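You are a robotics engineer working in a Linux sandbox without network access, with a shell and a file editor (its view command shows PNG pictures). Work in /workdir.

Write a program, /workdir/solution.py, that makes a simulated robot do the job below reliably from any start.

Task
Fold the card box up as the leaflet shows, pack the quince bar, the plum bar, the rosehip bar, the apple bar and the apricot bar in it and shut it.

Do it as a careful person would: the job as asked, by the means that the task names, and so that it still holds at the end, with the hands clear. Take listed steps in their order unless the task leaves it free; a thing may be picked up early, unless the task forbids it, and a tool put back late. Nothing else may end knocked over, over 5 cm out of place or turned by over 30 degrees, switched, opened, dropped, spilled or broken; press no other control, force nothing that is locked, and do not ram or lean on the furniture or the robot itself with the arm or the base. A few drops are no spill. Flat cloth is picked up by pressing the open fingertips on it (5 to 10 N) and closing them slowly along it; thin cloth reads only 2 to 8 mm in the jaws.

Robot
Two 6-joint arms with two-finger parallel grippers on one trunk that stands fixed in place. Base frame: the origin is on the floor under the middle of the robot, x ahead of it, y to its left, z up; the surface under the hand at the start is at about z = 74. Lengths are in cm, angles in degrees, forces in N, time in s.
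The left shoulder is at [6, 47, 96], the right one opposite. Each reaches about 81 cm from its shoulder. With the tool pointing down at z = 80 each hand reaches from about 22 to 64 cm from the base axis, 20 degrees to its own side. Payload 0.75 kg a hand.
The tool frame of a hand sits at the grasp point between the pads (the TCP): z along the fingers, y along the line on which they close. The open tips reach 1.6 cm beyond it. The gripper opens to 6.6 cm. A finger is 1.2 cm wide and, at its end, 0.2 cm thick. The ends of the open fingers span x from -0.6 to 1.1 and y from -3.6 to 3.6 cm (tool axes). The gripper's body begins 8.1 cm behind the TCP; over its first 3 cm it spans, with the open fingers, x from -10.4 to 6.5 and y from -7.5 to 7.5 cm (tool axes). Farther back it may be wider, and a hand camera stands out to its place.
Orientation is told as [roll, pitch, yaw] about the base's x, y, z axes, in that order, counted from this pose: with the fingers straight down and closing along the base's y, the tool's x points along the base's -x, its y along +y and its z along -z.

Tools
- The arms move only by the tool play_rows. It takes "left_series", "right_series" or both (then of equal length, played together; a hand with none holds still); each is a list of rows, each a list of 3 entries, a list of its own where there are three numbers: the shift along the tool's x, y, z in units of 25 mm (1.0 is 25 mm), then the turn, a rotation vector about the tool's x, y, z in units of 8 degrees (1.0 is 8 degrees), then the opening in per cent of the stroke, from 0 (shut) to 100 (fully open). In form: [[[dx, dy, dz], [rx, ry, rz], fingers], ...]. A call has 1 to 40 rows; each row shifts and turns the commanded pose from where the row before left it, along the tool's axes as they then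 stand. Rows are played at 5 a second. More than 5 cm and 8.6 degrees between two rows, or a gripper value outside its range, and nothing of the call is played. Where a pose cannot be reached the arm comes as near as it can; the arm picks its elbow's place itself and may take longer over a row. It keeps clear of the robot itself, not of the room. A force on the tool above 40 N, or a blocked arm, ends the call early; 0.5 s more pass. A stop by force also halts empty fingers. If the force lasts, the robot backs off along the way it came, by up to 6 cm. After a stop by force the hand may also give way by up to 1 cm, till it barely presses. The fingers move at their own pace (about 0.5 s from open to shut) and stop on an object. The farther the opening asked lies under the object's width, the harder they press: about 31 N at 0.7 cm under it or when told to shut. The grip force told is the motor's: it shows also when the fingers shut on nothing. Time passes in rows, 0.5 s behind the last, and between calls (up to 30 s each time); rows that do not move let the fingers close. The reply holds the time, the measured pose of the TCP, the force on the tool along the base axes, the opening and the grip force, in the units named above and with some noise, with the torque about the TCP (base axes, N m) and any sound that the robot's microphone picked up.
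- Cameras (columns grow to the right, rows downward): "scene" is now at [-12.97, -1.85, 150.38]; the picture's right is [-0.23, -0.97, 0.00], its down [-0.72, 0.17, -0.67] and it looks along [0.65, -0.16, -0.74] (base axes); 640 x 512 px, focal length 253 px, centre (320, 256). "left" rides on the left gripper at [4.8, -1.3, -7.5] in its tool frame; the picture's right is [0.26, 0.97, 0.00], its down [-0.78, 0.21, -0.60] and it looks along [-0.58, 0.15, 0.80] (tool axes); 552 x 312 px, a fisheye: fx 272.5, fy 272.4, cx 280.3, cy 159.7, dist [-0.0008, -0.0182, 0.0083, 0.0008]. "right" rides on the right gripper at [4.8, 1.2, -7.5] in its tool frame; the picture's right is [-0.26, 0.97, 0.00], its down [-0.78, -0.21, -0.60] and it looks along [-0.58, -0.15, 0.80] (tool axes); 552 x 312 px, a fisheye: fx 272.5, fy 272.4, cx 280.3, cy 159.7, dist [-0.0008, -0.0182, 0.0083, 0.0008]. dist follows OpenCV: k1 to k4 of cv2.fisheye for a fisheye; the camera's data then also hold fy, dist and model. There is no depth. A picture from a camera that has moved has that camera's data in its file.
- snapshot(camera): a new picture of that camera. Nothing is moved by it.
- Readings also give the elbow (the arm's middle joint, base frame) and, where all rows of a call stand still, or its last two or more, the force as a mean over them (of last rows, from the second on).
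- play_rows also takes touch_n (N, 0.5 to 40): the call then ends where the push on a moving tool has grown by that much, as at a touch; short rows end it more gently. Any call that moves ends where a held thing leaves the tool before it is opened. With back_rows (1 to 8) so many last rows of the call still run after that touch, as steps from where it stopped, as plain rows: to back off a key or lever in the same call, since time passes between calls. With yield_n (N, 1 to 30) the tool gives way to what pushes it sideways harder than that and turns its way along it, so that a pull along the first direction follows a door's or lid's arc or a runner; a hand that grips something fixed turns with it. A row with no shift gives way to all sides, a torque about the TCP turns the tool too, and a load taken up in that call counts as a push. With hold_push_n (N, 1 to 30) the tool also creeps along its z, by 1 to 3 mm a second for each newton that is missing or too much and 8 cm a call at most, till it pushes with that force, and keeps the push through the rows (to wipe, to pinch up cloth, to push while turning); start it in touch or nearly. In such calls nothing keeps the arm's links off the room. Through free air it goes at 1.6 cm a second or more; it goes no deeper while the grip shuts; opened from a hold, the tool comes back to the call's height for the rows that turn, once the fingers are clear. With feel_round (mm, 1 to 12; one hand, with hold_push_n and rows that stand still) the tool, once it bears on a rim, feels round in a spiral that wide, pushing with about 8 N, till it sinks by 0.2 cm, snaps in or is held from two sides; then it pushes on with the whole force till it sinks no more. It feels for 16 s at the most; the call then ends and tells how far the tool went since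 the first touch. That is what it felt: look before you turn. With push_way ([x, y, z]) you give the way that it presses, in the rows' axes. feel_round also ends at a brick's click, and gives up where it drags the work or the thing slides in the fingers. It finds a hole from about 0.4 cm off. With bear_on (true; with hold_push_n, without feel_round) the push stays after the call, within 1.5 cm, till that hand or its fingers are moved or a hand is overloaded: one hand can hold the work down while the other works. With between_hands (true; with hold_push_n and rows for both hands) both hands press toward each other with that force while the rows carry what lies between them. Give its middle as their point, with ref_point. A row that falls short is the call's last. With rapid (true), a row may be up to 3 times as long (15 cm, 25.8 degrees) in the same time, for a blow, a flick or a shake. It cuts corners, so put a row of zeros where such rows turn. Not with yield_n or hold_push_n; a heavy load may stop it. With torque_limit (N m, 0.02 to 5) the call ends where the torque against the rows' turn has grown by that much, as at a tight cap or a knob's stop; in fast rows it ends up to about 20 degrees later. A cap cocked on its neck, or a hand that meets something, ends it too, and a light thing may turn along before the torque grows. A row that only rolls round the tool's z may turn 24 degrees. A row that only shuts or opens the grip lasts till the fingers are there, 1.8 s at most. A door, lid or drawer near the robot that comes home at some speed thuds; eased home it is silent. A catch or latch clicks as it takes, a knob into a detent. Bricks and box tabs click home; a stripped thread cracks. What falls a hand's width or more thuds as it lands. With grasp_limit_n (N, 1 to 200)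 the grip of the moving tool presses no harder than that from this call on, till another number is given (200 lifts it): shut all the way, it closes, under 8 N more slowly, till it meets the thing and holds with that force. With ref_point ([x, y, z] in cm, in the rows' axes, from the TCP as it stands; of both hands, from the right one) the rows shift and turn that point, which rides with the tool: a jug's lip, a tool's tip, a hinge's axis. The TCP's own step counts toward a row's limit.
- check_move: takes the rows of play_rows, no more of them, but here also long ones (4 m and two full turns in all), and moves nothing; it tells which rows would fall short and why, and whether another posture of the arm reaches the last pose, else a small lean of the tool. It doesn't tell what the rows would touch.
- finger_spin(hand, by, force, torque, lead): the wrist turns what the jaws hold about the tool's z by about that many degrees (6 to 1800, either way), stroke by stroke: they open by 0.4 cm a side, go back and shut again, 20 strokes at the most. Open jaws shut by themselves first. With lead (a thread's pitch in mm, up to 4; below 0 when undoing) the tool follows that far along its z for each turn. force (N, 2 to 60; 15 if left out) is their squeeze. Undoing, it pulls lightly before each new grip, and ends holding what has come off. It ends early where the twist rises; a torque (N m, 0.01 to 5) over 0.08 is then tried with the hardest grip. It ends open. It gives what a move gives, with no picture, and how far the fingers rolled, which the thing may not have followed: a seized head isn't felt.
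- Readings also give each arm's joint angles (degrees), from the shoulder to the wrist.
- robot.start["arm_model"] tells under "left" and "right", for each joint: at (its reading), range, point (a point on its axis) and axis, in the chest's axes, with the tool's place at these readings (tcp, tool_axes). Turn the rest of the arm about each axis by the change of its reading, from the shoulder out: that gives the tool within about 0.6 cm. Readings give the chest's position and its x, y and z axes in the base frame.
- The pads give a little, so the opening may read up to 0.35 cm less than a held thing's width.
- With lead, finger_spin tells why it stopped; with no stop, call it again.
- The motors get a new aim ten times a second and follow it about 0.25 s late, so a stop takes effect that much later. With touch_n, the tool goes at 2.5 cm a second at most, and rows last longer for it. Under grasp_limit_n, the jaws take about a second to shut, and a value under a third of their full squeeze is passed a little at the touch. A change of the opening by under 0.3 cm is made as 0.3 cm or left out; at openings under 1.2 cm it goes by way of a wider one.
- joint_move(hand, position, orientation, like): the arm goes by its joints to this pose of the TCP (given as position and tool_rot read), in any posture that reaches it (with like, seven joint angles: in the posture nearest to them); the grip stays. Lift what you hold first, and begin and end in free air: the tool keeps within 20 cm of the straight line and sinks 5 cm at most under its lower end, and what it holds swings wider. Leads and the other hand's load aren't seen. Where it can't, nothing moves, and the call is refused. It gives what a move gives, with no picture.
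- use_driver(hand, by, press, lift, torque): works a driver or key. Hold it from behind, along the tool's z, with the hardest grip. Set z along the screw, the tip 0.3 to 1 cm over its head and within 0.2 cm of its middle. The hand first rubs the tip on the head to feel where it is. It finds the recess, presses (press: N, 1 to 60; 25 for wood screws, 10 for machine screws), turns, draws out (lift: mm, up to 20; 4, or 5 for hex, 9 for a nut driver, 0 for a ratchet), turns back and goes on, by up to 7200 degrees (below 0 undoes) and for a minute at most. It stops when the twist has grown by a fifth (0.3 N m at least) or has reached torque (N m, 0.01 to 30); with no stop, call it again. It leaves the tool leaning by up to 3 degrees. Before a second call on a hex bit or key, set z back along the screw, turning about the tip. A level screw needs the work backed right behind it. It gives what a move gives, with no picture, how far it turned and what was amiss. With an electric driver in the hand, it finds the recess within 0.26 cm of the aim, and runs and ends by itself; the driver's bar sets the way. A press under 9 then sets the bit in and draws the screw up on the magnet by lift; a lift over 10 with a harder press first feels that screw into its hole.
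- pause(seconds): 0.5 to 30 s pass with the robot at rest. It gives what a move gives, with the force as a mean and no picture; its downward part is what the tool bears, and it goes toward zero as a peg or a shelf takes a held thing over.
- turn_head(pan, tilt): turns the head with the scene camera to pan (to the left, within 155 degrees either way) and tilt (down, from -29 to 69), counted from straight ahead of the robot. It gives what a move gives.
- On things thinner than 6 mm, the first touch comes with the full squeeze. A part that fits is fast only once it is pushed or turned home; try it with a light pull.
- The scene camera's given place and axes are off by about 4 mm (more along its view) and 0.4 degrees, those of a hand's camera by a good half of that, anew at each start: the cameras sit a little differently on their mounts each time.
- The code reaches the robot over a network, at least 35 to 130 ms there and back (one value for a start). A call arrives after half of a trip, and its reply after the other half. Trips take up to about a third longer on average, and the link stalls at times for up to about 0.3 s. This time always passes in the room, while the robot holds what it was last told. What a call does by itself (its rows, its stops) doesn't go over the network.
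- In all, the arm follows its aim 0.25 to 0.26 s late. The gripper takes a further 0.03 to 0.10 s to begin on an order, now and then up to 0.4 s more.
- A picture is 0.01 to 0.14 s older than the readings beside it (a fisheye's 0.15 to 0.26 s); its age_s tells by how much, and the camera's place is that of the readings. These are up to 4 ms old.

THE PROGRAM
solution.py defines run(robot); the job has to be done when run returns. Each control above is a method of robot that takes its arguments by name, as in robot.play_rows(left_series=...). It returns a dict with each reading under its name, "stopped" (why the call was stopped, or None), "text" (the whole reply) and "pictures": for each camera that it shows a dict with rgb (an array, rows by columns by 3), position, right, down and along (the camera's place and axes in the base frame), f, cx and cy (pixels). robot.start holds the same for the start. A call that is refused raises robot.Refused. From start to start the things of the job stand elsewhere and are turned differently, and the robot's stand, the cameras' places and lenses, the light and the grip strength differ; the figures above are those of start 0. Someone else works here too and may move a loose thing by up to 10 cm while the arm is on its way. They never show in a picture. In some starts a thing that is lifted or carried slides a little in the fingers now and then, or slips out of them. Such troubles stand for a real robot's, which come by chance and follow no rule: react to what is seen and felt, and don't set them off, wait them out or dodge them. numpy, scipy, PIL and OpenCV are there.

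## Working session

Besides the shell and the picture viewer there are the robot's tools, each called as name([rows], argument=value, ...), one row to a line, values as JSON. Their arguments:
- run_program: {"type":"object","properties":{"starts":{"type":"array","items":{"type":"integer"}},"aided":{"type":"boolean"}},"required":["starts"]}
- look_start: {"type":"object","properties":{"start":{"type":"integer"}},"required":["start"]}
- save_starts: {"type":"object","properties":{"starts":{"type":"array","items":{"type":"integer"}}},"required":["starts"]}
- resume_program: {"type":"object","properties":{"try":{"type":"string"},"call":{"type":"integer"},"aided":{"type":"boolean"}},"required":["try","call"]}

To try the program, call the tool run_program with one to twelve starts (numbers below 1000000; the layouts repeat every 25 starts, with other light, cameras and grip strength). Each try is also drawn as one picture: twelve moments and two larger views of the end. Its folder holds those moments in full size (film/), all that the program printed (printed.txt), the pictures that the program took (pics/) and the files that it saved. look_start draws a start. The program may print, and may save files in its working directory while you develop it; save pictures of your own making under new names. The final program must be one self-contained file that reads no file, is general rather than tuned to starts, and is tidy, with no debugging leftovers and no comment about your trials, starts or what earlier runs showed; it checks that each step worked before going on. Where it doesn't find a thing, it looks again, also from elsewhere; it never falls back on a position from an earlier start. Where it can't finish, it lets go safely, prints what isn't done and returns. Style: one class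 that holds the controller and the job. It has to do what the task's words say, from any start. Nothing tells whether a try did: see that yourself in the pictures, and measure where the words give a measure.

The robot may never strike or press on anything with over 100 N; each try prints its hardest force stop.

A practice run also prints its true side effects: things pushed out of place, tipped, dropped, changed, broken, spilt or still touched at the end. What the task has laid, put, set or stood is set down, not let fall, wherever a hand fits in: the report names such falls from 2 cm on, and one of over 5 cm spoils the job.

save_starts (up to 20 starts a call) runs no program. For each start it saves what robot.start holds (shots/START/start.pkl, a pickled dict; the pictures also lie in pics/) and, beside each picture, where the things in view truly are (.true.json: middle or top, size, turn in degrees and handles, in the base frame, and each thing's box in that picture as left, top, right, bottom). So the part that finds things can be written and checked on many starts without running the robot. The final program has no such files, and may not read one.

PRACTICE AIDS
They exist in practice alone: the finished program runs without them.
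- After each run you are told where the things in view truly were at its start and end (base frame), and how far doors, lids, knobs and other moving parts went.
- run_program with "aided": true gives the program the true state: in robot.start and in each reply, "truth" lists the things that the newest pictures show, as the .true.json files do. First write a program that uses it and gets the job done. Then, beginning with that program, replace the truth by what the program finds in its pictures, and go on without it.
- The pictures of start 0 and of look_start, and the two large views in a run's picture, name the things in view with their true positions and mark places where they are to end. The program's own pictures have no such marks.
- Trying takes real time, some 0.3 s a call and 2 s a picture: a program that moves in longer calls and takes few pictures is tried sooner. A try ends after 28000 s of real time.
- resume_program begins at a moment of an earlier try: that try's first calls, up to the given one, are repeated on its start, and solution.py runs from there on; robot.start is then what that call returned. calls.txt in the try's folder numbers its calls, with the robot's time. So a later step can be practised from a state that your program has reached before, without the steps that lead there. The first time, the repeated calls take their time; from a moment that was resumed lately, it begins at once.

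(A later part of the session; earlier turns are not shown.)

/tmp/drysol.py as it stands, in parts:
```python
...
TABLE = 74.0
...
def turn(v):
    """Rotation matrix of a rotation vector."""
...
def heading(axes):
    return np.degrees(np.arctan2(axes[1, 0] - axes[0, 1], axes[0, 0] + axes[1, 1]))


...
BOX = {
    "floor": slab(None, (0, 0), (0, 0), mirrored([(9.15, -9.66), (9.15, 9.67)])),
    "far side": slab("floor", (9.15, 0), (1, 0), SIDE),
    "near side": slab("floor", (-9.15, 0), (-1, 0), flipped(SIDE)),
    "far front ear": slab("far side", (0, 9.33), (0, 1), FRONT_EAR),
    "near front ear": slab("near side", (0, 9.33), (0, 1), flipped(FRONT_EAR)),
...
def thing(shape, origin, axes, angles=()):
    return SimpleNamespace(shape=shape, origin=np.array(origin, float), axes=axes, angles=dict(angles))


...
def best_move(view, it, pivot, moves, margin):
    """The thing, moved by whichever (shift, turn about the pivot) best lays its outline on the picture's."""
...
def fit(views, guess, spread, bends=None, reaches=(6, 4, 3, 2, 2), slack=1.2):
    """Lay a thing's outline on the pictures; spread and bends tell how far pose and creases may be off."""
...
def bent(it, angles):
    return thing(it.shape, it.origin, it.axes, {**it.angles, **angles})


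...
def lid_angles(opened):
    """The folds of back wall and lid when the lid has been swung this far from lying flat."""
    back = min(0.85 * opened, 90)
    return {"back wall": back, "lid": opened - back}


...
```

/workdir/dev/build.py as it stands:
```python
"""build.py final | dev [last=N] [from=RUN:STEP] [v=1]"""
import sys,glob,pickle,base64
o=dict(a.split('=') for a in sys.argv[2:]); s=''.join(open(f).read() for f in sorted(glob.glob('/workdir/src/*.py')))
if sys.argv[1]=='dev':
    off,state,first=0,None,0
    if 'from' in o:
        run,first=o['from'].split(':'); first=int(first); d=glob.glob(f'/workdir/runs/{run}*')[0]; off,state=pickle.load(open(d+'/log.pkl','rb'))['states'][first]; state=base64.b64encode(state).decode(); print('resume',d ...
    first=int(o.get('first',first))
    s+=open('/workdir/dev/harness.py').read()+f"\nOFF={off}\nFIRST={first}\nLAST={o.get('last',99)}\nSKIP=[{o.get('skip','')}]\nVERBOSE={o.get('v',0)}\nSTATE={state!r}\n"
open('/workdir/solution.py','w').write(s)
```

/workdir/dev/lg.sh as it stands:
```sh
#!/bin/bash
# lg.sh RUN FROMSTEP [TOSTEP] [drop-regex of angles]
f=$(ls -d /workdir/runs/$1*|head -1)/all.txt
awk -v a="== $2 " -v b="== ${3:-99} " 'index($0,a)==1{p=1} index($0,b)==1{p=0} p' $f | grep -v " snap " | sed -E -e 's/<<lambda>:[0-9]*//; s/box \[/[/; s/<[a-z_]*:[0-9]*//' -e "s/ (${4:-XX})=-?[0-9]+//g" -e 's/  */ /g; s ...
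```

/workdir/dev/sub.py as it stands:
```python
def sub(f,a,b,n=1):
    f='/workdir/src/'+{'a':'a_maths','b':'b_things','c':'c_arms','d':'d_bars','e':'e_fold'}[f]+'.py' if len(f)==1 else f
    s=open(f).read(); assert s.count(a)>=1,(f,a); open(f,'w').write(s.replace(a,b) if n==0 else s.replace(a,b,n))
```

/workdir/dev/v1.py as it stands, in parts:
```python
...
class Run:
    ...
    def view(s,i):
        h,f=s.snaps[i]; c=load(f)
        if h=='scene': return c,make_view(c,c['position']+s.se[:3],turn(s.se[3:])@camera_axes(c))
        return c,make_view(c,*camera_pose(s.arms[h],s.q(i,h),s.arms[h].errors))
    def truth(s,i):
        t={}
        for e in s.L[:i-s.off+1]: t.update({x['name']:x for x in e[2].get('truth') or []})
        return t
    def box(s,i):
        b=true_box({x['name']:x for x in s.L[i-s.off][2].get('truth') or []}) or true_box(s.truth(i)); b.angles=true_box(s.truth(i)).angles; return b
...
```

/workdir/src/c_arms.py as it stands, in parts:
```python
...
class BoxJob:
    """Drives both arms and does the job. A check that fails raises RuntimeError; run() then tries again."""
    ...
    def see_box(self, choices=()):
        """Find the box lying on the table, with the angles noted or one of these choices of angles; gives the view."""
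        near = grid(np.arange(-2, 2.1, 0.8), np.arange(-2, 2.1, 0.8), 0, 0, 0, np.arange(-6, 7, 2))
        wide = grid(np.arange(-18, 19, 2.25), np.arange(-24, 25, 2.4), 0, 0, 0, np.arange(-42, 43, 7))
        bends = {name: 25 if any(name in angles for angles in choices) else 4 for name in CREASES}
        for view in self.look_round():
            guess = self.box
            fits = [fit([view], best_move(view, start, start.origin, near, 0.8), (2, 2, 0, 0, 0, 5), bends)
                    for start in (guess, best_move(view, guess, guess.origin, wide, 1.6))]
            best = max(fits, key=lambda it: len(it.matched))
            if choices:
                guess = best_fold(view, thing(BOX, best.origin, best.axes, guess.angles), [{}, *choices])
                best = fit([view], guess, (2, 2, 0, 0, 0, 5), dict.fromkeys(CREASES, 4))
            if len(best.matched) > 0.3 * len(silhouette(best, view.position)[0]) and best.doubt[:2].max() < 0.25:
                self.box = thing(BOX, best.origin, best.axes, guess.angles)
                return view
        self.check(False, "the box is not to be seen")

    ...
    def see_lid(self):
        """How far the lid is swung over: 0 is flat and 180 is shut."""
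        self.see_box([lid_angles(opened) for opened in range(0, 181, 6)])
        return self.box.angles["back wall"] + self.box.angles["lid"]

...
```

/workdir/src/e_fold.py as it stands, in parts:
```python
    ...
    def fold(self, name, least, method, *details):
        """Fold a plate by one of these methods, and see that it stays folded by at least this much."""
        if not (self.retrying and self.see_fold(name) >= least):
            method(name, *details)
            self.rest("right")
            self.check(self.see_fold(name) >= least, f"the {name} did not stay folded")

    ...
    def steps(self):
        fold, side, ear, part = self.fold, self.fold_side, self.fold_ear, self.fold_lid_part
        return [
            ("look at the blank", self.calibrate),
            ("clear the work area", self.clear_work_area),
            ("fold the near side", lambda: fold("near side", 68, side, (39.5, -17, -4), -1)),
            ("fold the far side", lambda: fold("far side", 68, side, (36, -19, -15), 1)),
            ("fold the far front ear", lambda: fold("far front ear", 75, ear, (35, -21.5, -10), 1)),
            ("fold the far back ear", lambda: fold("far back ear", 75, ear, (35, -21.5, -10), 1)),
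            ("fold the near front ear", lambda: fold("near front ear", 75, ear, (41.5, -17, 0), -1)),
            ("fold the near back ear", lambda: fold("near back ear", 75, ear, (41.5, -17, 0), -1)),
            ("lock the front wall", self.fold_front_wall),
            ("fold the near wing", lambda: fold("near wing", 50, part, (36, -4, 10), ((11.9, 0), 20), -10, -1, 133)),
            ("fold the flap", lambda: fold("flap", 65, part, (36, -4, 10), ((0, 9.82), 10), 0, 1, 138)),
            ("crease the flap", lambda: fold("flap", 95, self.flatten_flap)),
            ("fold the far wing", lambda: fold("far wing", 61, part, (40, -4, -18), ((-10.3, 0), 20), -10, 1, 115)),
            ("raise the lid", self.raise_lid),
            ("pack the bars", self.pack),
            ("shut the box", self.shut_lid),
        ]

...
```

```bash
cd /workdir; python3 - <<'E'
exec(open('/workdir/dev/sub.py').read())
sub('c','''            guess = self.box
            fits = [fit([view], best_move(view, start, start.origin, near, 0.8), (2, 2, 0, 0, 0, 5), bends)
                    for start in (guess, best_move(view, guess, guess.origin, wide, 1.6))]
            best = max(fits, key=lambda it: len(it.matched))
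''','''            guess, others = self.box, [bent(self.box, angles) for angles in choices[::4]]
            starts = [guess, *others] + [best_move(view, it, it.origin, wide, 1.6) for it in (guess, *others)]
            fits = [fit([view], best_move(view, it, it.origin, near, 0.8), (2, 2, 0, 0, 0, 5), bends) for it in starts]
            best = max(fits, key=lambda it: len(it.matched))
''')
E
cat > dev/lid1.py <<'E'
exec(open('/workdir/dev/v1.py').read())
import sys,time
from multiprocessing import Pool
def job(a):
    name,i,stale=a; r=Run(name); c,view=r.view(i); tb=r.box(i)
    st=r.states[15][1]; j=BoxJob.__new__(BoxJob); j.box=thing(BOX,st['box'].origin,st['box'].axes,st['box'].angles)
    j.box=thing(BOX,(35,-7,TABLE),turn(-10*Z),{**j.box.angles,**lid_angles(stale)})
    j.look_round=lambda:[view]; t=time.time()
    try: o=j.see_lid()
    except RuntimeError as e: return name,i,stale,str(e)
    T=r.truth(i); A={k:round(T['card box '+k]['now']) for k in('back wall','lid')}
    return name,i,stale,'seen %.0f'%o,A,np.round(j.box.origin-tb.origin,1)[:2],round(heading(j.box.axes@tb.axes.T)),'%.1fs'%(time.time()-t)
L=[('076_start14',430,119),('075_start14',543,119),('075_start14',491,119),('071_start12',471,180),('071_start12',531,180),('071_start13',None,180),('074_start12',492,180),('074_start12',492,48),('070_start0',None,180),('070_start4',None,180),('071_start18',None,180)]
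J=[]
for n,i,s in L:
    r=Run(n); S=[k for k,v in r.snaps.items() if v[0]=='scene']; J.append((n,min(S,key=lambda k:abs(k-(i or 9999))),s))
with Pool(4) as p:
    for x in p.imap(job,J): print(*x)
E
cat dev/v0.py | head -20; nproc; OMP_NUM_THREADS=1 python3 dev/lid1.py
```

```text
import sys,glob,json,pickle,time
from PIL import Image
exec(open('/workdir/src/a_maths.py').read()+open('/workdir/src/b_things.py').read())
np.set_printoptions(precision=2,suppress=True,linewidth=200)
def load(path):
    c=json.load(open(path[:-4]+'.json')); c['rgb']=np.array(Image.open(path).convert('RGB')); return c
def vw(c,e=np.zeros(6)): return make_view(c,np.array(c['position'])+e[:3],turn(e[3:])@np.array([c['right'],c['down'],c['along']]).T)
NAME={'right side':'near side','left side':'far side','right front ear':'near front ear','left front ear':'far front ear','right back ear':'near back ear','left back ear':'far back ear','front wall':'front wall','wall top':'wall top','inner wall':'inner wall','back wall':'back wall','lid':'lid','right lid wing':'near wing','left lid wing':'far wing','lid flap':'flap'}
def true_box(t):
    A={v:t['card box '+k]['now'] for k,v in NAME.items() if 'card box '+k in t}
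    K={'card box left side':((9.15,0,.15),-Y),'card box right side':((-9.15,0,.15),Y),'card box front wall':((0,9.67,.15),X),'card box back wall':((0,-9.66,.15),-X)}
    a=[];b=[];da=[];db=[]
    if 'card box' in t: a.append((0,0,.15)); b.append(t['card box']['centre'])
    for k,(p,ax) in K.items():
        if k in t: a.append(p); b.append(t[k]['pivot']); da.append(ax*10); db.append(np.array(t[k]['axis'])*10)
    if len(a)<3: return None
    a=np.array(a);b=np.array(b); B=Rotation.align_vectors(np.vstack([b-b.mean(0),db]),np.vstack([a-a.mean(0),da]))[0].as_matrix(); O=b.mean(0)-B@a.mean(0); O[2]=max(O[2]+.02,74)
    return thing(BOX,O,B,A)
def diff(a,b): return np.r_[b.axes.T@(a.origin-b.origin),turn_of(b.axes.T@a.axes)]
def draw(c,view,its,k=3,crop=None):
2multiprocessing.pool.RemoteTraceback: 
"""
Traceback (most recent call last):
  File "/workdir/dev/lid1.py", line 6, in job
    st=r.states[15][1]; j=BoxJob.__new__(BoxJob); j.box=thing(BOX,st['box'].origin,st['box'].axes,st['box'].angles)
                          ^^^^^^
NameError: name 'BoxJob' is not defined
"""

The above exception was the direct cause of the following exception:

Traceback (most recent call last):
  File "/workdir/dev/lid1.py", line 18, in <module>
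    for x in p.imap(job,J): print(*x)
             ~~~~~~^^^^^^^
NameError: name 'BoxJob' is not defined
```

```bash
cd /workdir; sed -i "1a exec(open('/workdir/src/c_arms.py').read())" dev/lid1.py; sed -i 's/Pool(4)/Pool(2)/' dev/lid1.py; OMP_NUM_THREADS=1 python3 dev/lid1.py
```

```text
076_start14 430 119 seen 48 {'back wall': 40, 'lid': 8} [-0.   0.4] 0 4.1s
075_start14 543 119 seen 54 {'back wall': 44, 'lid': 12} [-0.1  0.5] 0 4.0s
075_start14 491 119 seen 54 {'back wall': 41, 'lid': 11} [-0.1  0.4] 0 3.9s
071_start12 471 180 seen 96 {'back wall': 52, 'lid': 49} [ 0.2 -1.9] -7 4.1s
071_start12 531 180 seen 102 {'back wall': 55, 'lid': 59} [-1.3 -1.3] 0 4.3s
071_start13 575 180 seen 102 {'back wall': 54, 'lid': 57} [ 0.  -1.9] 0 4.2s
074_start12 492 180 seen 180 {'back wall': 90, 'lid': 92} [-0.4 -0. ] 0 4.2s
074_start12 492 48 seen 180 {'back wall': 90, 'lid': 92} [-0.4 -0. ] 0 4.1s
070_start0 448 180 seen 180 {'back wall': 90, 'lid': 92} [-0.8 -0.1] 0 4.1s
070_start4 478 180 seen 180 {'back wall': 90, 'lid': 92} [-0.5  0.2] 0 4.1s
071_start18 479 180 seen 180 {'back wall': 90, 'lid': 92} [-0.3  0.1] 1 4.0s
```

```bash
cd /workdir; python3 dev/build.py dev from=076_start14:15 first=14
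```

```text
resume 076_start14 404
```

resume_program(try="076_start14", call=404, aided=true)

```text
start 14: the program ran to its end; ended at 984 s after 96 calls; force stops 0; side effects: none; picture: runs/077_start14/film.png
truly, at the start (base frame, cm): card box middle [51.1, -21.2, 74.1], turned 173.0 degrees; quince bar middle [34.6, 9.1, 74.9], turned -84.0 degrees; card box inside top [51.1, -21.4, 74.3], turned 173.0 degrees; plum bar middle [30.3, -6.6, 74.9], turned 31.0 degrees; rosehip bar middle [37.1, 1.9, 74.9], turned -95.0 degrees; apple bar middle [41.2, 20.5, 74.9], turned 74.0 degrees; apricot bar middle [46.0, 4.0, 74.9], turned 70.0 degrees; card box right side middle [40.0, -19.9, 74.1], turned to 0.0 degrees (shut 90.0, open 0.0); card box right front ear middle [41.4, -8.1, 74.1], turned to 0.0 degrees (shut 90.0, open 0.0); card box right back ear middle [38.6, -31.5, 74.1], turned to 0.0 degrees (shut 90.0, open 0.0); card box front wall middle [52.5, -9.6, 74.1], turned to -0.0 degrees (shut 90.0, open 0.0); card box inner wall middle [53.1, -4.9, 74.1], turned to 0.0 degrees (shut 90.0, open 0.0); card box wall top middle [52.8, -7.2, 74.1], turned to 0.0 degrees (shut 90.0, open 0.0); card box back wall middle [49.7, -32.9, 74.1], turned to -0.0 degrees (shut 90.0, open 0.0); card box right lid wing middle [38.2, -43.1, 74.1], turned to 0.0 degrees (shut 90.0, open 0.0); card box left side middle [62.3, -22.6, 74.1], turned to 0.0 degrees (shut 90.0, open 0.0)
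truly, at the end (base frame, cm): card box inside top [36.3, -7.7, 74.3], turned 173.0 degrees; rosehip bar middle [41.5, -4.2, 75.2], turned -6.0 degrees; card box back wall middle [35.2, -17.1, 76.2], turned to 90.1 degrees (shut 90.0, open 0.0); card box lid middle [36.3, -8.0, 77.9], turned to 92.0 degrees (shut 90.0, open 0.0); card box wall top middle [37.5, 1.8, 78.3], turned to 78.3 degrees (shut 90.0, open 0.0); card box right lid wing middle [27.6, -6.7, 76.3], turned to 87.3 degrees (shut 90.0, open 0.0); iron ring weight middle [32.0, 73.2, 75.3], turned -90.0 degrees; card box left side middle [45.4, -8.6, 76.2], turned to 89.2 degrees (shut 90.0, open 0.0); card box right side middle [27.2, -6.4, 76.2], turned to 89.2 degrees (shut 90.0, open 0.0); card box inner wall middle [37.4, 1.4, 76.4], turned to 100.4 degrees (shut 90.0, open 0.0)
truly, parts that move: card box right side turns from 90 (shut) to 0 (open) degrees: 0 at the start, 0 to 89.2 on the way, 89.2 at the end; card box right front ear turns from 90 (shut) to 0 (open) degrees: 0 at the start, 0 to 89.8 on the way, 89.5 at the end; card box right back ear turns from 90 (shut) to 0 (open) degrees: 0 at the start, 0 to 90.1 on the way, 89.6 at the end; card box front wall turns from 90 (shut) to 0 (open) degrees: -0 at the start, -0 to 90.4 on the way, 89.4 at the end; card box inner wall turns from 90 (shut) to 0 (open) degrees: 0 at the start, 0 to 101.6 on the way, 100.4 at the end; card box wall top turns from 90 (shut) to 0 (open) degrees: 0 at the start, 0 to 79.4 on the way, 78.3 at the end; card box back wall turns from 90 (shut) to 0 (open) degrees: -0 at the start, -0 to 90.6 on the way, 90.1 at the end; card box right lid wing turns from 90 (shut) to 0 (open) degrees: 0 at the start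, 0 to 132.9 on the way, 87.3 at the end
The box is folded, packed and shut.
end 500 R=88 L=89 RF=90 LF=90 RB=90 LB=90 F=89 T=78 I=100 B=90 Lid=92 RW=87 LW=87 Fl=99 | worst sight [0.27 0.41 0.2 ] 196s
```

```bash
cd /workdir; dev/lg.sh 077_start14 15 99 'R|L|RF|LF|RB|LB|F|T|I|Fl' | sed -n '15,34p'; dev/lg.sh 076_start14 9 10 'R|L|RF|LF|RB|LB|F|T|I|Fl' | sed -n '12,26p'; python3 - <<'E'
exec(open('/workdir/dev/sub.py').read())
sub('e','-10, -1, 133)','-10, -1, 127)'); sub('e','fold("near wing", 50,','fold("near wing", 68,')
E
cp -r src /tmp/src_bak_077; python3 dev/build.py dev
```

```text
485 tuck_wings:1344 l e[0.1 -0.2 -0.2] F[-4 13 0] w0.0/25 r e[0.2 -0.3 -0.1] F[11 4 -4] w6.5/0 [35.5 -7. 0. ] [0 0 -10] B=91 Lid=27 RW=78 LW=67
486 tuck_wings:1344 l e[0.7 -0. -0.1] F[-5 15 0] w0.0/24 r e[-0.3 -0.2 -0. ] F[14 4 -3] w6.6/1 [35.5 -7. 0. ] [0 0 -10] B=91 Lid=27 RW=95 LW=73
487 tuck_wings:1344 l e[1.6 0.3 -0.1] F[-7 17 -1] w0.0/24 r e[-0.4 -0.3 0.1] F[15 1 -2] w6.6/0 [35.5 -6.9 0. ] [0 0 -9] B=91 Lid=26 RW=115 LW=83
488 tuck_wings:1344 l e[1.4 0.2 -0.1] F[-11 13 0] w0.0/25 r e[-0.3 -0.2 0.1] F[13 -2 -2] w6.6/2 [35.6 -7. 0. ] [0 0 -9] B=91 Lid=26 RW=117 LW=93
489 tuck_wings:1344 l e[1.4 0.2 0.3] F[-13 13 0] w0.0/24 r e[-0.3 -0.3 0.2] F[20 -1 -2] w6.6/2 [35.6 -6.9 0.2] [0 1 -9] B=91 Lid=26 RW=119 LW=113
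 seen off [0.27 -0.15 0.19]
491 tuck_wings:1349 l e[1.8 1.1 -0.5] F[-11 4 2] w0.0/24 r e[0.2 -0.6 0.6] F[1 -16 6] w6.6/2 [36.2 -7.7 0.3] [0 2 -7] B=91 Lid=64 RW=109 LW=115
492 tuck_wings:1350 l e[0.3 -0. 0.1] F[3 -11 -4] w0.0/24 r e[-0.3 0.2 0.1] F[-11 -7 3] w6.6/0 [36.3 -7.5 0. ] [0 0 -7] B=91 Lid=66 RW=86 LW=86
493 tuck_wings:1351 l e[0.3 -0.2 0. ] F[-1 1 -7] w0.0/24 [36.3 -7.5 0. ] [0 0 -7] B=91 Lid=66 RW=86 LW=86
494 rest:693 l e[0.3 0.1 0.2] F[5 -2 1] w6.6/0 [36.3 -7.5 0. ] [0 0 -7] B=91 Lid=66 RW=86 LW=86
495 shut_lid:1361 r e[0. 0.1 0.3] F[-10 -9 6] w6.6/2 [36.3 -7.5 0. ] [0 0 -7] B=91 Lid=89 RW=86 LW=87
496 shut_lid:1362 r e[0.1 0.1 -0.1] F[-10 -4 8] w6.6/0 [36.3 -7.5 0. ] [0 0 -7] B=91 Lid=92 RW=86 LW=87
497 shut_lid:1363 [36.3 -7.5 0. ] [0 0 -7] B=91 Lid=92 RW=86 LW=87
498 shut_lid:1364 r e[-0.1 0.1 -0.3] F[2 2 -5] w6.5/0 [36.3 -7.5 0. ] [0 0 -7] B=91 Lid=92 RW=86 LW=87
499 rest:693 r e[0.1 0.3 0. ] F[7 2 2] w6.5/0 [36.3 -7.5 0. ] [0 0 -7] B=90 Lid=92 RW=87 LW=87
 seen off [0.08 -0.2 0.14]
308 pinch_upright:1067 r e[0. 0.2 -0.2] F[-6 -5 1] w1.6/1 [37.2 -4.4 4.3] [-1 20 10]
309 pinch_upright:1068 r e[0.3 0.3 -0.1] F[-4 -1 0] w0.5/21 [37.2 -4.3 4. ] [0 19 11] RW=24
310 pinch_upright:1071 l e[0.3 0. -0. ] F[2 -1 4] w0.8/33 r e[0.4 0.2 0.4] F[-7 -3 13] w0.2/33 [36.3 -4.5 0.1] [0 -1 10] RW=89
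311 shift_pinch:1077 r e[0.6 0.3 0.5] F[-4 -4 13] w0.2/33 [36.3 -4.5 0.1] [0 0 10] RW=114
312 shift_pinch:1078 [36.3 -4.5 0.1] [0 0 10] RW=114
313 shift_pinch:1079 r e[0.4 0.2 0.6] F[3 1 8] w0.2/33 [36.3 -4.5 0.1] [0 0 10] RW=87
314 shift_pinch:1080 r e[0.3 0.3 0.5] F[2 2 3] w1.5/1 [36.3 -4.5 0. ] [0 0 11] RW=73
315 shift_pinch:1081 r e[-0. 0. -0.] F[5 4 -6] w1.5/0 [36.3 -4.5 0. ] [0 0 11] RW=68
316 shift_pinch:1082 r e[-0.1 0.1 0.2] F[0 -1 1] w0.2/33 [36. -4.7 0.1] [0 0 10] RW=87
317 fold_lid_part:1253 r e[0.1 0.1 0.1] F[-10 -4 6] w0.2/33 [36. -4.7 0. ] [0 0 10] RW=132
318 fold_lid_part:1255 [36. -4.6 0. ] [0 0 10] RW=133
319 fold_lid_part:1256 r e[0.1 0.1 0.2] F[4 3 2] w0.2/33 [36. -4.6 0.1] [0 0 10] RW=83
320 fold_lid_part:1257 r e[0.1 0.1 0.2] F[4 3 -3] w2.0/0 [36. -4.6 0.1] [0 0 10] RW=78
321 fold_lid_part:1258 r e[0.3 -0. 0.1] F[-2 0 -6] w2.0/0 [36. -4.6 0.1] [0 0 10] RW=78
322 rest:693 r e[0.2 0.1 0.1] F[0 0 -4] w6.6/0 [36. -4.6 0.1] [0 0 10] RW=78
```

run_program(starts=[21,24,12,13,1,2], aided=true)

```text
start 21: the program ran to its end; ended at 944 s after 479 calls; force stops 0; side effects: none; picture: runs/078_start21/film.png
truly, at the start (base frame, cm): card box middle [34.4, -29.2, 74.1], turned 177.0 degrees; quince bar middle [44.0, 4.7, 74.9], turned -88.0 degrees; card box inside top [34.4, -29.3, 74.3], turned 177.0 degrees; plum bar middle [47.9, 18.7, 74.9], turned 41.0 degrees; rosehip bar middle [58.5, 10.3, 74.9], turned 101.0 degrees; apple bar middle [32.4, 7.6, 74.9], turned -46.0 degrees; apricot bar middle [52.7, 2.4, 74.9], turned -154.0 degrees; card box wall top middle [35.2, -15.1, 74.1], turned to 0.0 degrees (shut 90.0, open 0.0); card box front wall middle [35.1, -17.5, 74.1], turned to -0.0 degrees (shut 90.0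, open 0.0); card box inner wall middle [35.3, -12.7, 74.1], turned to 0.0 degrees (shut 90.0, open 0.0); card box right front ear middle [23.9, -16.7, 74.1], turned to 0.0 degrees (shut 90.0, open 0.0); card box left front ear middle [46.3, -17.9, 74.1], turned to 0.0 degrees (shut 90.0, open 0.0); card box right side middle [23.2, -28.6, 74.1], turned to 0.0 degrees (shut 90.0, open 0.0); card box left side middle [45.6, -29.8, 74.1], turned to 0.0 degrees (shut 90.0, open 0.0); card box back wall middle [33.8, -40.9, 74.1], turned to -0.0 degrees (shut 90.0, open 0.0); card box right back ear middle [22.6, -40.2, 74.1], turned to 0.0 degrees (shut 90.0, open 0.0)
truly, at the end (base frame, cm): card box middle [36.1, -7.5, 74.1], turned 173.0 degrees; card box inside top [36.1, -7.7, 74.3], turned 173.0 degrees; plum bar middle [39.9, -12.6, 75.2], turned -7.0 degrees; rosehip bar middle [35.9, -8.4, 75.2], turned 173.0 degrees; apple bar middle [30.8, -12.1, 75.2], turned -7.0 degrees; apricot bar middle [41.2, -3.9, 75.2], turned 173.0 degrees; card box back wall middle [34.9, -17.1, 76.2], turned to 90.4 degrees (shut 90.0, open 0.0); card box left back ear middle [41.8, -17.6, 76.2], turned to 89.8 degrees (shut 90.0, open 0.0); card box right back ear middle [28.2, -15.9, 76.2], turned to 89.8 degrees (shut 90.0, open 0.0); card box lid middle [36.1, -8.0, 77.9], turned to 91.8 degrees (shut 90.0, open 0.0); card box left lid wing middle [44.8, -8.9, 76.3], turned to 87.3 degrees (shut 90.0, open 0.0); card box wall top middle [37.3, 1.7, 78.3], turned to 81.3 degrees (shut 90.0, open 0.0); card box right lid wing middle [27.4, -6.7, 76.3], turned to 87.3 degrees (shut 90.0, open 0.0); iron ring weight middle [32.0, 73.2, 75.3], turned -90.0 degrees; card box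 left side middle [45.2, -8.7, 76.2], turned to 89.2 degrees (shut 90.0, open 0.0); leaflet middle [71.9, -38.9, 87.3], turned -83.0 degrees
truly, parts that move: card box wall top turns from 90 (shut) to 0 (open) degrees: 0 at the start, 0 to 96.9 on the way, 81.3 at the end; card box front wall turns from 90 (shut) to 0 (open) degrees: -0 at the start, -16.1 to 91.1 on the way, 89.3 at the end; card box inner wall turns from 90 (shut) to 0 (open) degrees: 0 at the start, 0 to 109.5 on the way, 97.6 at the end; card box right front ear turns from 90 (shut) to 0 (open) degrees: 0 at the start, -27.9 to 152.2 on the way, 89.5 at the end; card box left front ear turns from 90 (shut) to 0 (open) degrees: 0 at the start, -20 to 149.5 on the way, 89.5 at the end; card box right side turns from 90 (shut) to 0 (open) degrees: 0 at the start, 0 to 146.5 on the way, 88.5 at the end; card box left side turns from 90 (shut) to 0 (open) degrees: 0 at the start, 0 to 143 on the way, 89.2 at the end; card box back wall turns from 90 (shut) to 0 (open) degrees: -0 at the start, -1.9 to 90.6 on the way, 90.4 at the end
The box is folded, packed and shut.
end 479 R=88 L=89 RF=90 LF=90 RB=90 LB=90 F=89 T=81 I=98 B=90 Lid=92 RW=87 LW=87 Fl=101 | R81/80 L80/78 LF88/88 LB88/88 RF88/89 RB88/89 RW74/74 Fl81/80 Fl102/100 LW66/68 worst sight [0.33 0.34 0.39] 1363s

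start 24: the program ran to its end; ended at 987 s after 511 calls; force stops 0; side effects: none; picture: runs/078_start24/film.png
truly, at the start (base frame, cm): card box middle [37.8, -30.1, 74.1], turned 170.0 degrees; quince bar middle [36.7, 18.4, 74.9], turned 127.0 degrees; card box inside top [37.8, -30.2, 74.3], turned 170.0 degrees; plum bar middle [39.2, 9.3, 74.9], turned -72.0 degrees; rosehip bar middle [29.9, -1.6, 74.9], turned 168.0 degrees; apple bar middle [49.5, -1.2, 74.9], turned -62.0 degrees; apricot bar middle [54.2, 13.3, 74.9], turned 15.0 degrees; card box front wall middle [39.8, -18.5, 74.1], turned to -0.0 degrees (shut 90.0, open 0.0); card box wall top middle [40.2, -16.1, 74.1], turned to 0.0 degrees (shut 90.0, open 0.0); card box right front ear middle [28.8, -16.5, 74.1], turned to 0.0 degrees (shut 90.0, open 0.0); card box inner wall middle [40.6, -13.8, 74.1], turned to 0.0 degrees (shut 90.0, open 0.0); card box right side middle [26.8, -28.2, 74.1], turned to 0.0 degrees (shut 90.0, open 0.0); card box left front ear middle [50.8, -20.2, 74.1], turned to 0.0 degrees (shut 90.0, open 0.0); card box left side middle [48.9, -31.9, 74.1], turned to 0.0 degrees (shut 90.0, open 0.0); card box back wall middle [35.9, -41.6, 74.1], turned to -0.0 degrees (shut 90.0, open 0.0); card box right back ear middle [24.9, -39.7, 74.1], turned to 0.0 degrees (shut 90.0, open 0.0)
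truly, at the end (base frame, cm): card box middle [36.0, -7.4, 74.1], turned 173.0 degrees; card box inside top [35.9, -7.6, 74.3], turned 173.0 degrees; rosehip bar middle [41.0, -3.9, 75.2], turned -7.0 degrees; apple bar middle [31.8, -2.3, 75.2], turned 173.0 degrees; card box back wall middle [34.7, -17.0, 76.2], turned to 90.4 degrees (shut 90.0, open 0.0); card box lid middle [35.9, -7.9, 77.9], turned to 91.8 degrees (shut 90.0, open 0.0); card box wall top middle [37.1, 1.9, 78.3], turned to 79.9 degrees (shut 90.0, open 0.0); card box front wall middle [37.2, 2.2, 76.2], turned to 89.4 degrees (shut 90.0, open 0.0); iron ring weight middle [32.0, 73.2, 75.3], turned -90.0 degrees; card box inner wall middle [37.1, 1.5, 76.4], turned to 99.0 degrees (shut 90.0, open 0.0); card box right lid wing middle [27.2, -6.6, 76.3], turned to 87.3 degrees (shut 90.0, open 0.0); card box left side middle [45.1, -8.6, 76.2], turned to 89.2 degrees (shut 90.0, open 0.0); card box right side middle [26.8, -6.3, 76.2], turned to 89.2 degrees (shut 90.0, open 0.0); card box left front ear middle [43.7, 1.0, 76.2], turned to 89.5 degrees (shut 90.0, open 0.0)
truly, parts that move: card box front wall turns from 90 (shut) to 0 (open) degrees: -0 at the start, -16.9 to 90.8 on the way, 89.4 at the end; card box wall top turns from 90 (shut) to 0 (open) degrees: 0 at the start, -0.1 to 97.5 on the way, 79.9 at the end; card box right front ear turns from 90 (shut) to 0 (open) degrees: 0 at the start, -30.1 to 150.8 on the way, 89.5 at the end; card box inner wall turns from 90 (shut) to 0 (open) degrees: 0 at the start, 0 to 110 on the way, 99 at the end; card box right side turns from 90 (shut) to 0 (open) degrees: 0 at the start, 0 to 148.9 on the way, 89.2 at the end; card box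 left front ear turns from 90 (shut) to 0 (open) degrees: 0 at the start, -21.4 to 150.3 on the way, 89.5 at the end; card box left side turns from 90 (shut) to 0 (open) degrees: 0 at the start, 0 to 145.3 on the way, 89.2 at the end; card box back wall turns from 90 (shut) to 0 (open) degrees: -0 at the start, -1.4 to 90.6 on the way, 90.4 at the end
96 Trouble with the step 'clear the work area': a bar slipped from the fingers.
462 Trouble with the step 'pack the bars': a bar slipped from the fingers.
The box is folded, packed and shut.
end 511 R=89 L=89 RF=90 LF=90 RB=90 LB=90 F=89 T=80 I=99 B=90 Lid=92 RW=87 LW=87 Fl=100 | R81/81 L79/77 LF88/87 LB88/88 RF88/88 RB88/88 RW74/74 Fl81/80 Fl102/99 LW66/68 worst sight [0.38 0.4  0.47] 1394s

start 12: the program ran to its end; ended at 945 s after 476 calls; force stops 0; side effects: none; picture: runs/078_start12/film.png
truly, at the start (base frame, cm): card box middle [39.7, -26.3, 74.1], turned 177.0 degrees; quince bar middle [41.6, 6.9, 74.9], turned 124.0 degrees; card box inside top [39.7, -26.4, 74.3], turned 177.0 degrees; plum bar middle [30.3, 1.8, 74.9], turned -51.0 degrees; rosehip bar middle [51.8, 19.4, 74.9], turned -15.0 degrees; apple bar middle [49.8, 7.8, 74.9], turned -4.0 degrees; apricot bar middle [52.3, -2.6, 74.9], turned -104.0 degrees; card box front wall middle [40.3, -14.5, 74.1], turned to -0.0 degrees (shut 90.0, open 0.0); card box wall top middle [40.5, -12.2, 74.1], turned to 0.0 degrees (shut 90.0, open 0.0); card box inner wall middle [40.6, -9.8, 74.1], turned to 0.0 degrees (shut 90.0, open 0.0); card box right front ear middle [29.2, -13.8, 74.1], turned to 0.0 degrees (shut 90.0, open 0.0); card box right side middle [28.5, -25.7, 74.1], turned to 0.0 degrees (shut 90.0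, open 0.0); card box left front ear middle [51.5, -15.0, 74.1], turned to 0.0 degrees (shut 90.0, open 0.0); card box left side middle [50.9, -26.9, 74.1], turned to 0.0 degrees (shut 90.0, open 0.0); card box back wall middle [39.1, -38.0, 74.1], turned to -0.0 degrees (shut 90.0, open 0.0); card box right back ear middle [27.9, -37.3, 74.1], turned to 0.0 degrees (shut 90.0, open 0.0)
truly, at the end (base frame, cm): card box middle [36.0, -7.0, 74.1], turned 173.0 degrees; quince bar middle [35.6, -7.5, 75.2], turned 172.0 degrees; card box inside top [35.9, -7.2, 74.3], turned 173.0 degrees; rosehip bar middle [39.7, -12.6, 75.2], turned -7.0 degrees; apple bar middle [30.5, -11.7, 75.2], turned 172.0 degrees; apricot bar middle [41.0, -3.1, 75.2], turned 173.0 degrees; card box back wall middle [34.8, -16.6, 76.2], turned to 90.4 degrees (shut 90.0, open 0.0); card box left back ear middle [41.6, -17.1, 76.2], turned to 89.8 degrees (shut 90.0, open 0.0); card box right back ear middle [28.0, -15.4, 76.2], turned to 89.8 degrees (shut 90.0, open 0.0); card box lid middle [35.9, -7.5, 77.9], turned to 91.8 degrees (shut 90.0, open 0.0); leaflet middle [70.5, -42.5, 87.3], turned -106.0 degrees; card box wall top middle [37.1, 2.3, 78.3], turned to 80.0 degrees (shut 90.0, open 0.0); card box left lid wing middle [44.6, -8.3, 76.3], turned to 87.3 degrees (shut 90.0, open 0.0); iron ring weight middle [32.0, 73.2, 75.3], turned -90.0 degrees; card box right lid wing middle [27.2, -6.2, 76.3], turned to 87.3 degrees (shut 90.0, open 0.0); card box front wall middle [37.2, 2.6, 76.2], turned to 89.4 degrees (shut 90.0, open 0.0)
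truly, parts that move: card box front wall turns from 90 (shut) to 0 (open) degrees: -0 at the start, -16.8 to 90.8 on the way, 89.4 at the end; card box wall top turns from 90 (shut) to 0 (open) degrees: 0 at the start, 0 to 98.2 on the way, 80 at the end; card box inner wall turns from 90 (shut) to 0 (open) degrees: 0 at the start, 0 to 110.3 on the way, 98.8 at the end; card box right front ear turns from 90 (shut) to 0 (open) degrees: 0 at the start, -27.9 to 152.4 on the way, 89.5 at the end; card box right side turns from 90 (shut) to 0 (open) degrees: 0 at the start, 0 to 147.9 on the way, 88.5 at the end; card box left front ear turns from 90 (shut) to 0 (open) degrees: 0 at the start, -18.9 to 152 on the way, 89.5 at the end; card box left side turns from 90 (shut) to 0 (open) degrees: 0 at the start, 0 to 144.1 on the way, 89.2 at the end; card box back wall turns from 90 (shut) to 0 (open) degrees: -0 at the start, -1.4 to 90.6 on the way, 90.4 at the end
The box is folded, packed and shut.
end 476 R=88 L=89 RF=90 LF=90 RB=90 LB=90 F=89 T=80 I=99 B=90 Lid=92 RW=87 LW=87 Fl=100 | R81/82 L78/77 LF88/87 LB88/88 RF88/89 RB88/88 RW74/74 Fl83/80 Fl102/100 LW67/67 worst sight [0.17 0.24 0.4 ] 1383s

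start 13: the program ran to its end; ended at 1090 s after 545 calls; force stops 0; side effects: none; picture: runs/078_start13/film.png
truly, at the start (base frame, cm): card box middle [39.9, -11.9, 74.1], turned -167.0 degrees; quince bar middle [30.2, 12.1, 74.9], turned -94.0 degrees; card box inside top [40.0, -12.0, 74.3], turned -167.0 degrees; plum bar middle [52.4, 24.4, 74.9], turned -158.0 degrees; rosehip bar middle [45.9, 14.6, 74.9], turned -54.0 degrees; apple bar middle [32.7, 23.3, 74.9], turned -172.0 degrees; apricot bar middle [59.1, -1.7, 74.9], turned -130.0 degrees; card box right front ear middle [26.3, -2.9, 74.1], turned to 0.0 degrees (shut 90.0, open 0.0); card box front wall middle [37.2, -0.5, 74.1], turned to -0.0 degrees (shut 90.0, open 0.0); card box wall top middle [36.7, 1.9, 74.1], turned to 0.0 degrees (shut 90.0, open 0.0); card box right side middle [29.0, -14.5, 74.1], turned to 0.0 degrees (shut 90.0, open 0.0); card box inner wall middle [36.1, 4.1, 74.1], turned to 0.0 degrees (shut 90.0, open 0.0); card box left front ear middle [48.1, 2.3, 74.1], turned to 0.0 degrees (shut 90.0, open 0.0); card box right back ear middle [31.7, -25.8, 74.1], turned to 0.0 degrees (shut 90.0, open 0.0); card box left side middle [50.8, -9.3, 74.1], turned to 0.0 degrees (shut 90.0, open 0.0); card box back wall middle [42.6, -23.3, 74.1], turned to -0.0 degrees (shut 90.0, open 0.0)
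truly, at the end (base frame, cm): card box inside top [34.7, -7.0, 74.3], turned 175.0 degrees; apricot bar middle [39.8, -3.2, 75.2], turned 176.0 degrees; card box back wall middle [33.8, -16.5, 76.2], turned to 90.4 degrees (shut 90.0, open 0.0); card box lid middle [34.7, -7.3, 77.9], turned to 91.8 degrees (shut 90.0, open 0.0); card box wall top middle [35.6, 2.5, 78.3], turned to 79.5 degrees (shut 90.0, open 0.0); card box right lid wing middle [26.0, -6.3, 76.3], turned to 87.3 degrees (shut 90.0, open 0.0); card box left lid wing middle [43.5, -7.9, 76.3], turned to 87.3 degrees (shut 90.0, open 0.0); card box right side middle [25.6, -6.0, 76.2], turned to 89.2 degrees (shut 90.0, open 0.0); card box left side middle [43.9, -7.7, 76.2], turned to 89.2 degrees (shut 90.0, open 0.0); card box inner wall middle [35.6, 2.1, 76.4], turned to 99.3 degrees (shut 90.0, open 0.0)
truly, parts that move: card box right front ear turns from 90 (shut) to 0 (open) degrees: 0 at the start, -26.9 to 151.8 on the way, 89.5 at the end; card box front wall turns from 90 (shut) to 0 (open) degrees: -0 at the start, -17.1 to 91 on the way, 89.4 at the end; card box wall top turns from 90 (shut) to 0 (open) degrees: 0 at the start, 0 to 96.6 on the way, 79.5 at the end; card box right side turns from 90 (shut) to 0 (open) degrees: 0 at the start, 0 to 147.2 on the way, 89.2 at the end; card box inner wall turns from 90 (shut) to 0 (open) degrees: 0 at the start, 0 to 109.8 on the way, 99.3 at the end; card box left front ear turns from 90 (shut) to 0 (open) degrees: 0 at the start, -19.6 to 151.6 on the way, 89.5 at the end; card box right back ear turns from 90 (shut) to 0 (open) degrees: 0 at the start, -27.2 to 153.3 on the way, 89.8 at the end; card box left side turns from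 90 (shut) to 0 (open) degrees: 0 at the start, 0 to 142.5 on the way, 89.2 at the end
77 Trouble with the step 'clear the work area': a bar slipped from the fingers.
202 Trouble with the step 'fold the far front ear': the far front ear slipped from the fingers.
430 Trouble with the step 'pack the bars': a bar slipped from the fingers.
457 Trouble with the step 'pack the bars': a bar slipped from the fingers.
The box is folded, packed and shut.
end 545 R=89 L=89 RF=90 LF=90 RB=90 LB=90 F=89 T=80 I=99 B=90 Lid=92 RW=87 LW=87 Fl=100 | R79/79 L77/75 LF24/29 LF88/88 LB88/88 RF88/88 RB88/89 RW74/74 Fl82/80 Fl103/100 LW66/67 worst sight [0.21 0.21 0.37] 1489s

start 1: the program ran to its end; ended at 941 s after 483 calls; force stops 0; side effects: none; picture: runs/078_start1/film.png
truly, at the start (base frame, cm): card box middle [40.8, -24.2, 74.1], turned 167.0 degrees; quince bar middle [53.3, 12.7, 74.9], turned -96.0 degrees; card box inside top [40.8, -24.4, 74.3], turned 167.0 degrees; plum bar middle [31.0, 18.9, 74.9], turned 151.0 degrees; rosehip bar middle [28.3, -2.9, 74.9], turned -118.0 degrees; apple bar middle [48.0, 3.4, 74.9], turned 11.0 degrees; apricot bar middle [58.2, 3.3, 74.9], turned 17.0 degrees; card box left side middle [51.7, -26.8, 74.1], turned to 0.0 degrees (shut 90.0, open 0.0); card box back wall middle [38.1, -35.6, 74.1], turned to -0.0 degrees (shut 90.0, open 0.0); card box front wall middle [43.5, -12.8, 74.1], turned to -0.0 degrees (shut 90.0, open 0.0); card box left back ear middle [49.0, -38.1, 74.1], turned to 0.0 degrees (shut 90.0, open 0.0); card box right side middle [29.9, -21.6, 74.1], turned to 0.0 degrees (shut 90.0, open 0.0); card box left front ear middle [54.5, -15.2, 74.1], turned to 0.0 degrees (shut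 90.0, open 0.0); card box wall top middle [44.1, -10.5, 74.1], turned to 0.0 degrees (shut 90.0, open 0.0); card box inner wall middle [44.6, -8.2, 74.1], turned to 0.0 degrees (shut 90.0, open 0.0); card box right back ear middle [27.3, -33.0, 74.1], turned to 0.0 degrees (shut 90.0, open 0.0)
truly, at the end (base frame, cm): card box inside top [35.5, -7.6, 74.3], turned 173.0 degrees; apple bar middle [40.6, -4.2, 75.2], turned 174.0 degrees; card box back wall middle [34.4, -17.1, 76.2], turned to 90.4 degrees (shut 90.0, open 0.0); card box lid middle [35.5, -7.9, 77.9], turned to 91.8 degrees (shut 90.0, open 0.0); card box wall top middle [36.6, 1.8, 78.3], turned to 81.1 degrees (shut 90.0, open 0.0); card box left lid wing middle [44.2, -8.7, 76.3], turned to 87.3 degrees (shut 90.0, open 0.0); card box right lid wing middle [26.8, -6.7, 76.3], turned to 87.3 degrees (shut 90.0, open 0.0); card box left side middle [44.7, -8.5, 76.2], turned to 89.2 degrees (shut 90.0, open 0.0); card box right side middle [26.4, -6.4, 76.2], turned to 89.2 degrees (shut 90.0, open 0.0); iron ring weight middle [32.0, 73.2, 75.3], turned -90.0 degrees; card box inner wall middle [36.6, 1.4, 76.3], turned to 97.8 degrees (shut 90.0, open 0.0)
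truly, parts that move: card box left side turns from 90 (shut) to 0 (open) degrees: 0 at the start, 0 to 145.2 on the way, 89.2 at the end; card box back wall turns from 90 (shut) to 0 (open) degrees: -0 at the start, -2.5 to 90.6 on the way, 90.4 at the end; card box front wall turns from 90 (shut) to 0 (open) degrees: -0 at the start, -16.4 to 90.9 on the way, 89.3 at the end; card box left back ear turns from 90 (shut) to 0 (open) degrees: 0 at the start, -21.2 to 151.5 on the way, 89.8 at the end; card box right side turns from 90 (shut) to 0 (open) degrees: 0 at the start, 0 to 147.8 on the way, 89.2 at the end; card box left front ear turns from 90 (shut) to 0 (open) degrees: 0 at the start, -20.9 to 151.9 on the way, 89.5 at the end; card box wall top turns from 90 (shut) to 0 (open) degrees: 0 at the start, 0 to 97.2 on the way, 81.1 at the end; card box inner wall turns from 90 (shut) to 0 (open) degrees: 0 at the start, 0 to 109.3 on the way, 97.8 at the end
The box is folded, packed and shut.
end 483 R=89 L=89 RF=90 LF=90 RB=90 LB=90 F=89 T=81 I=98 B=90 Lid=92 RW=87 LW=87 Fl=100 | R78/78 L81/80 LF88/88 LB88/87 RF88/87 RB88/88 RW74/74 Fl82/80 Fl103/100 LW66/68 worst sight [0.23 0.3  0.52] 1368s

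start 2: the program ran to its end; ended at 945 s after 476 calls; force stops 0; side effects: none; picture: runs/078_start2/film.png
truly, at the start (base frame, cm): card box middle [32.4, -22.5, 74.1], turned 163.0 degrees; quince bar middle [29.0, 3.3, 74.9], turned -178.0 degrees; card box inside top [32.4, -22.6, 74.3], turned 163.0 degrees; plum bar middle [27.8, 18.1, 74.9], turned -25.0 degrees; rosehip bar middle [46.7, 4.6, 74.9], turned -100.0 degrees; apple bar middle [36.5, 15.4, 74.9], turned -121.0 degrees; apricot bar middle [50.1, 11.2, 74.9], turned 90.0 degrees; card box front wall middle [35.8, -11.3, 74.1], turned to -0.0 degrees (shut 90.0, open 0.0); card box wall top middle [36.5, -9.0, 74.1], turned to 0.0 degrees (shut 90.0, open 0.0); card box inner wall middle [37.2, -6.7, 74.1], turned to 0.0 degrees (shut 90.0, open 0.0); card box right front ear middle [25.2, -7.9, 74.1], turned to 0.0 degrees (shut 90.0, open 0.0); card box right side middle [21.7, -19.2, 74.1], turned to 0.0 degrees (shut 90.0, open 0.0); card box left front ear middle [46.6, -14.3, 74.1], turned to 0.0 degrees (shut 90.0, open 0.0); card box left side middle [43.2, -25.7, 74.1], turned to 0.0 degrees (shut 90.0, open 0.0); card box back wall middle [29.0, -33.7, 74.1], turned to -0.0 degrees (shut 90.0, open 0.0); card box right back ear middle [18.4, -30.4, 74.1], turned to 0.0 degrees (shut 90.0, open 0.0)
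truly, at the end (base frame, cm): card box inside top [35.6, -7.7, 74.3], turned 173.0 degrees; rosehip bar middle [40.6, -4.0, 75.2], turned -7.0 degrees; card box back wall middle [34.5, -17.1, 76.2], turned to 90.4 degrees (shut 90.0, open 0.0); leaflet middle [64.7, -28.9, 87.3], turned -91.0 degrees; card box lid middle [35.5, -8.0, 77.9], turned to 91.8 degrees (shut 90.0, open 0.0); card box wall top middle [36.7, 1.7, 78.3], turned to 80.1 degrees (shut 90.0, open 0.0); card box right lid wing middle [26.8, -6.8, 76.3], turned to 87.3 degrees (shut 90.0, open 0.0); card box left side middle [44.7, -8.6, 76.2], turned to 89.2 degrees (shut 90.0, open 0.0); card box right side middle [26.5, -6.5, 76.2], turned to 89.2 degrees (shut 90.0, open 0.0); card box inner wall middle [36.6, 1.4, 76.4], turned to 98.7 degrees (shut 90.0, open 0.0)
truly, parts that move: card box front wall turns from 90 (shut) to 0 (open) degrees: -0 at the start, -16.6 to 90.9 on the way, 89.4 at the end; card box wall top turns from 90 (shut) to 0 (open) degrees: 0 at the start, 0 to 96.9 on the way, 80.1 at the end; card box inner wall turns from 90 (shut) to 0 (open) degrees: 0 at the start, 0 to 109.7 on the way, 98.7 at the end; card box right front ear turns from 90 (shut) to 0 (open) degrees: 0 at the start, -27.2 to 149.9 on the way, 89.5 at the end; card box right side turns from 90 (shut) to 0 (open) degrees: 0 at the start, 0 to 147.4 on the way, 89.2 at the end; card box left front ear turns from 90 (shut) to 0 (open) degrees: 0 at the start, -19 to 150.9 on the way, 89.6 at the end; card box left side turns from 90 (shut) to 0 (open) degrees: 0 at the start, 0 to 144.7 on the way, 89.2 at the end; card box back wall turns from 90 (shut) to 0 (open) degrees: -0 at the start,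 -1 to 90.6 on the way, 90.4 at the end
The box is folded, packed and shut.
end 476 R=89 L=89 RF=90 LF=90 RB=90 LB=90 F=89 T=80 I=99 B=90 Lid=92 RW=87 LW=87 Fl=100 | R82/82 L81/80 LF88/88 LB88/88 RF88/89 RB88/89 RW74/74 Fl81/80 Fl101/100 LW66/67 worst sight [0.24 0.39 0.41] 1385s
```

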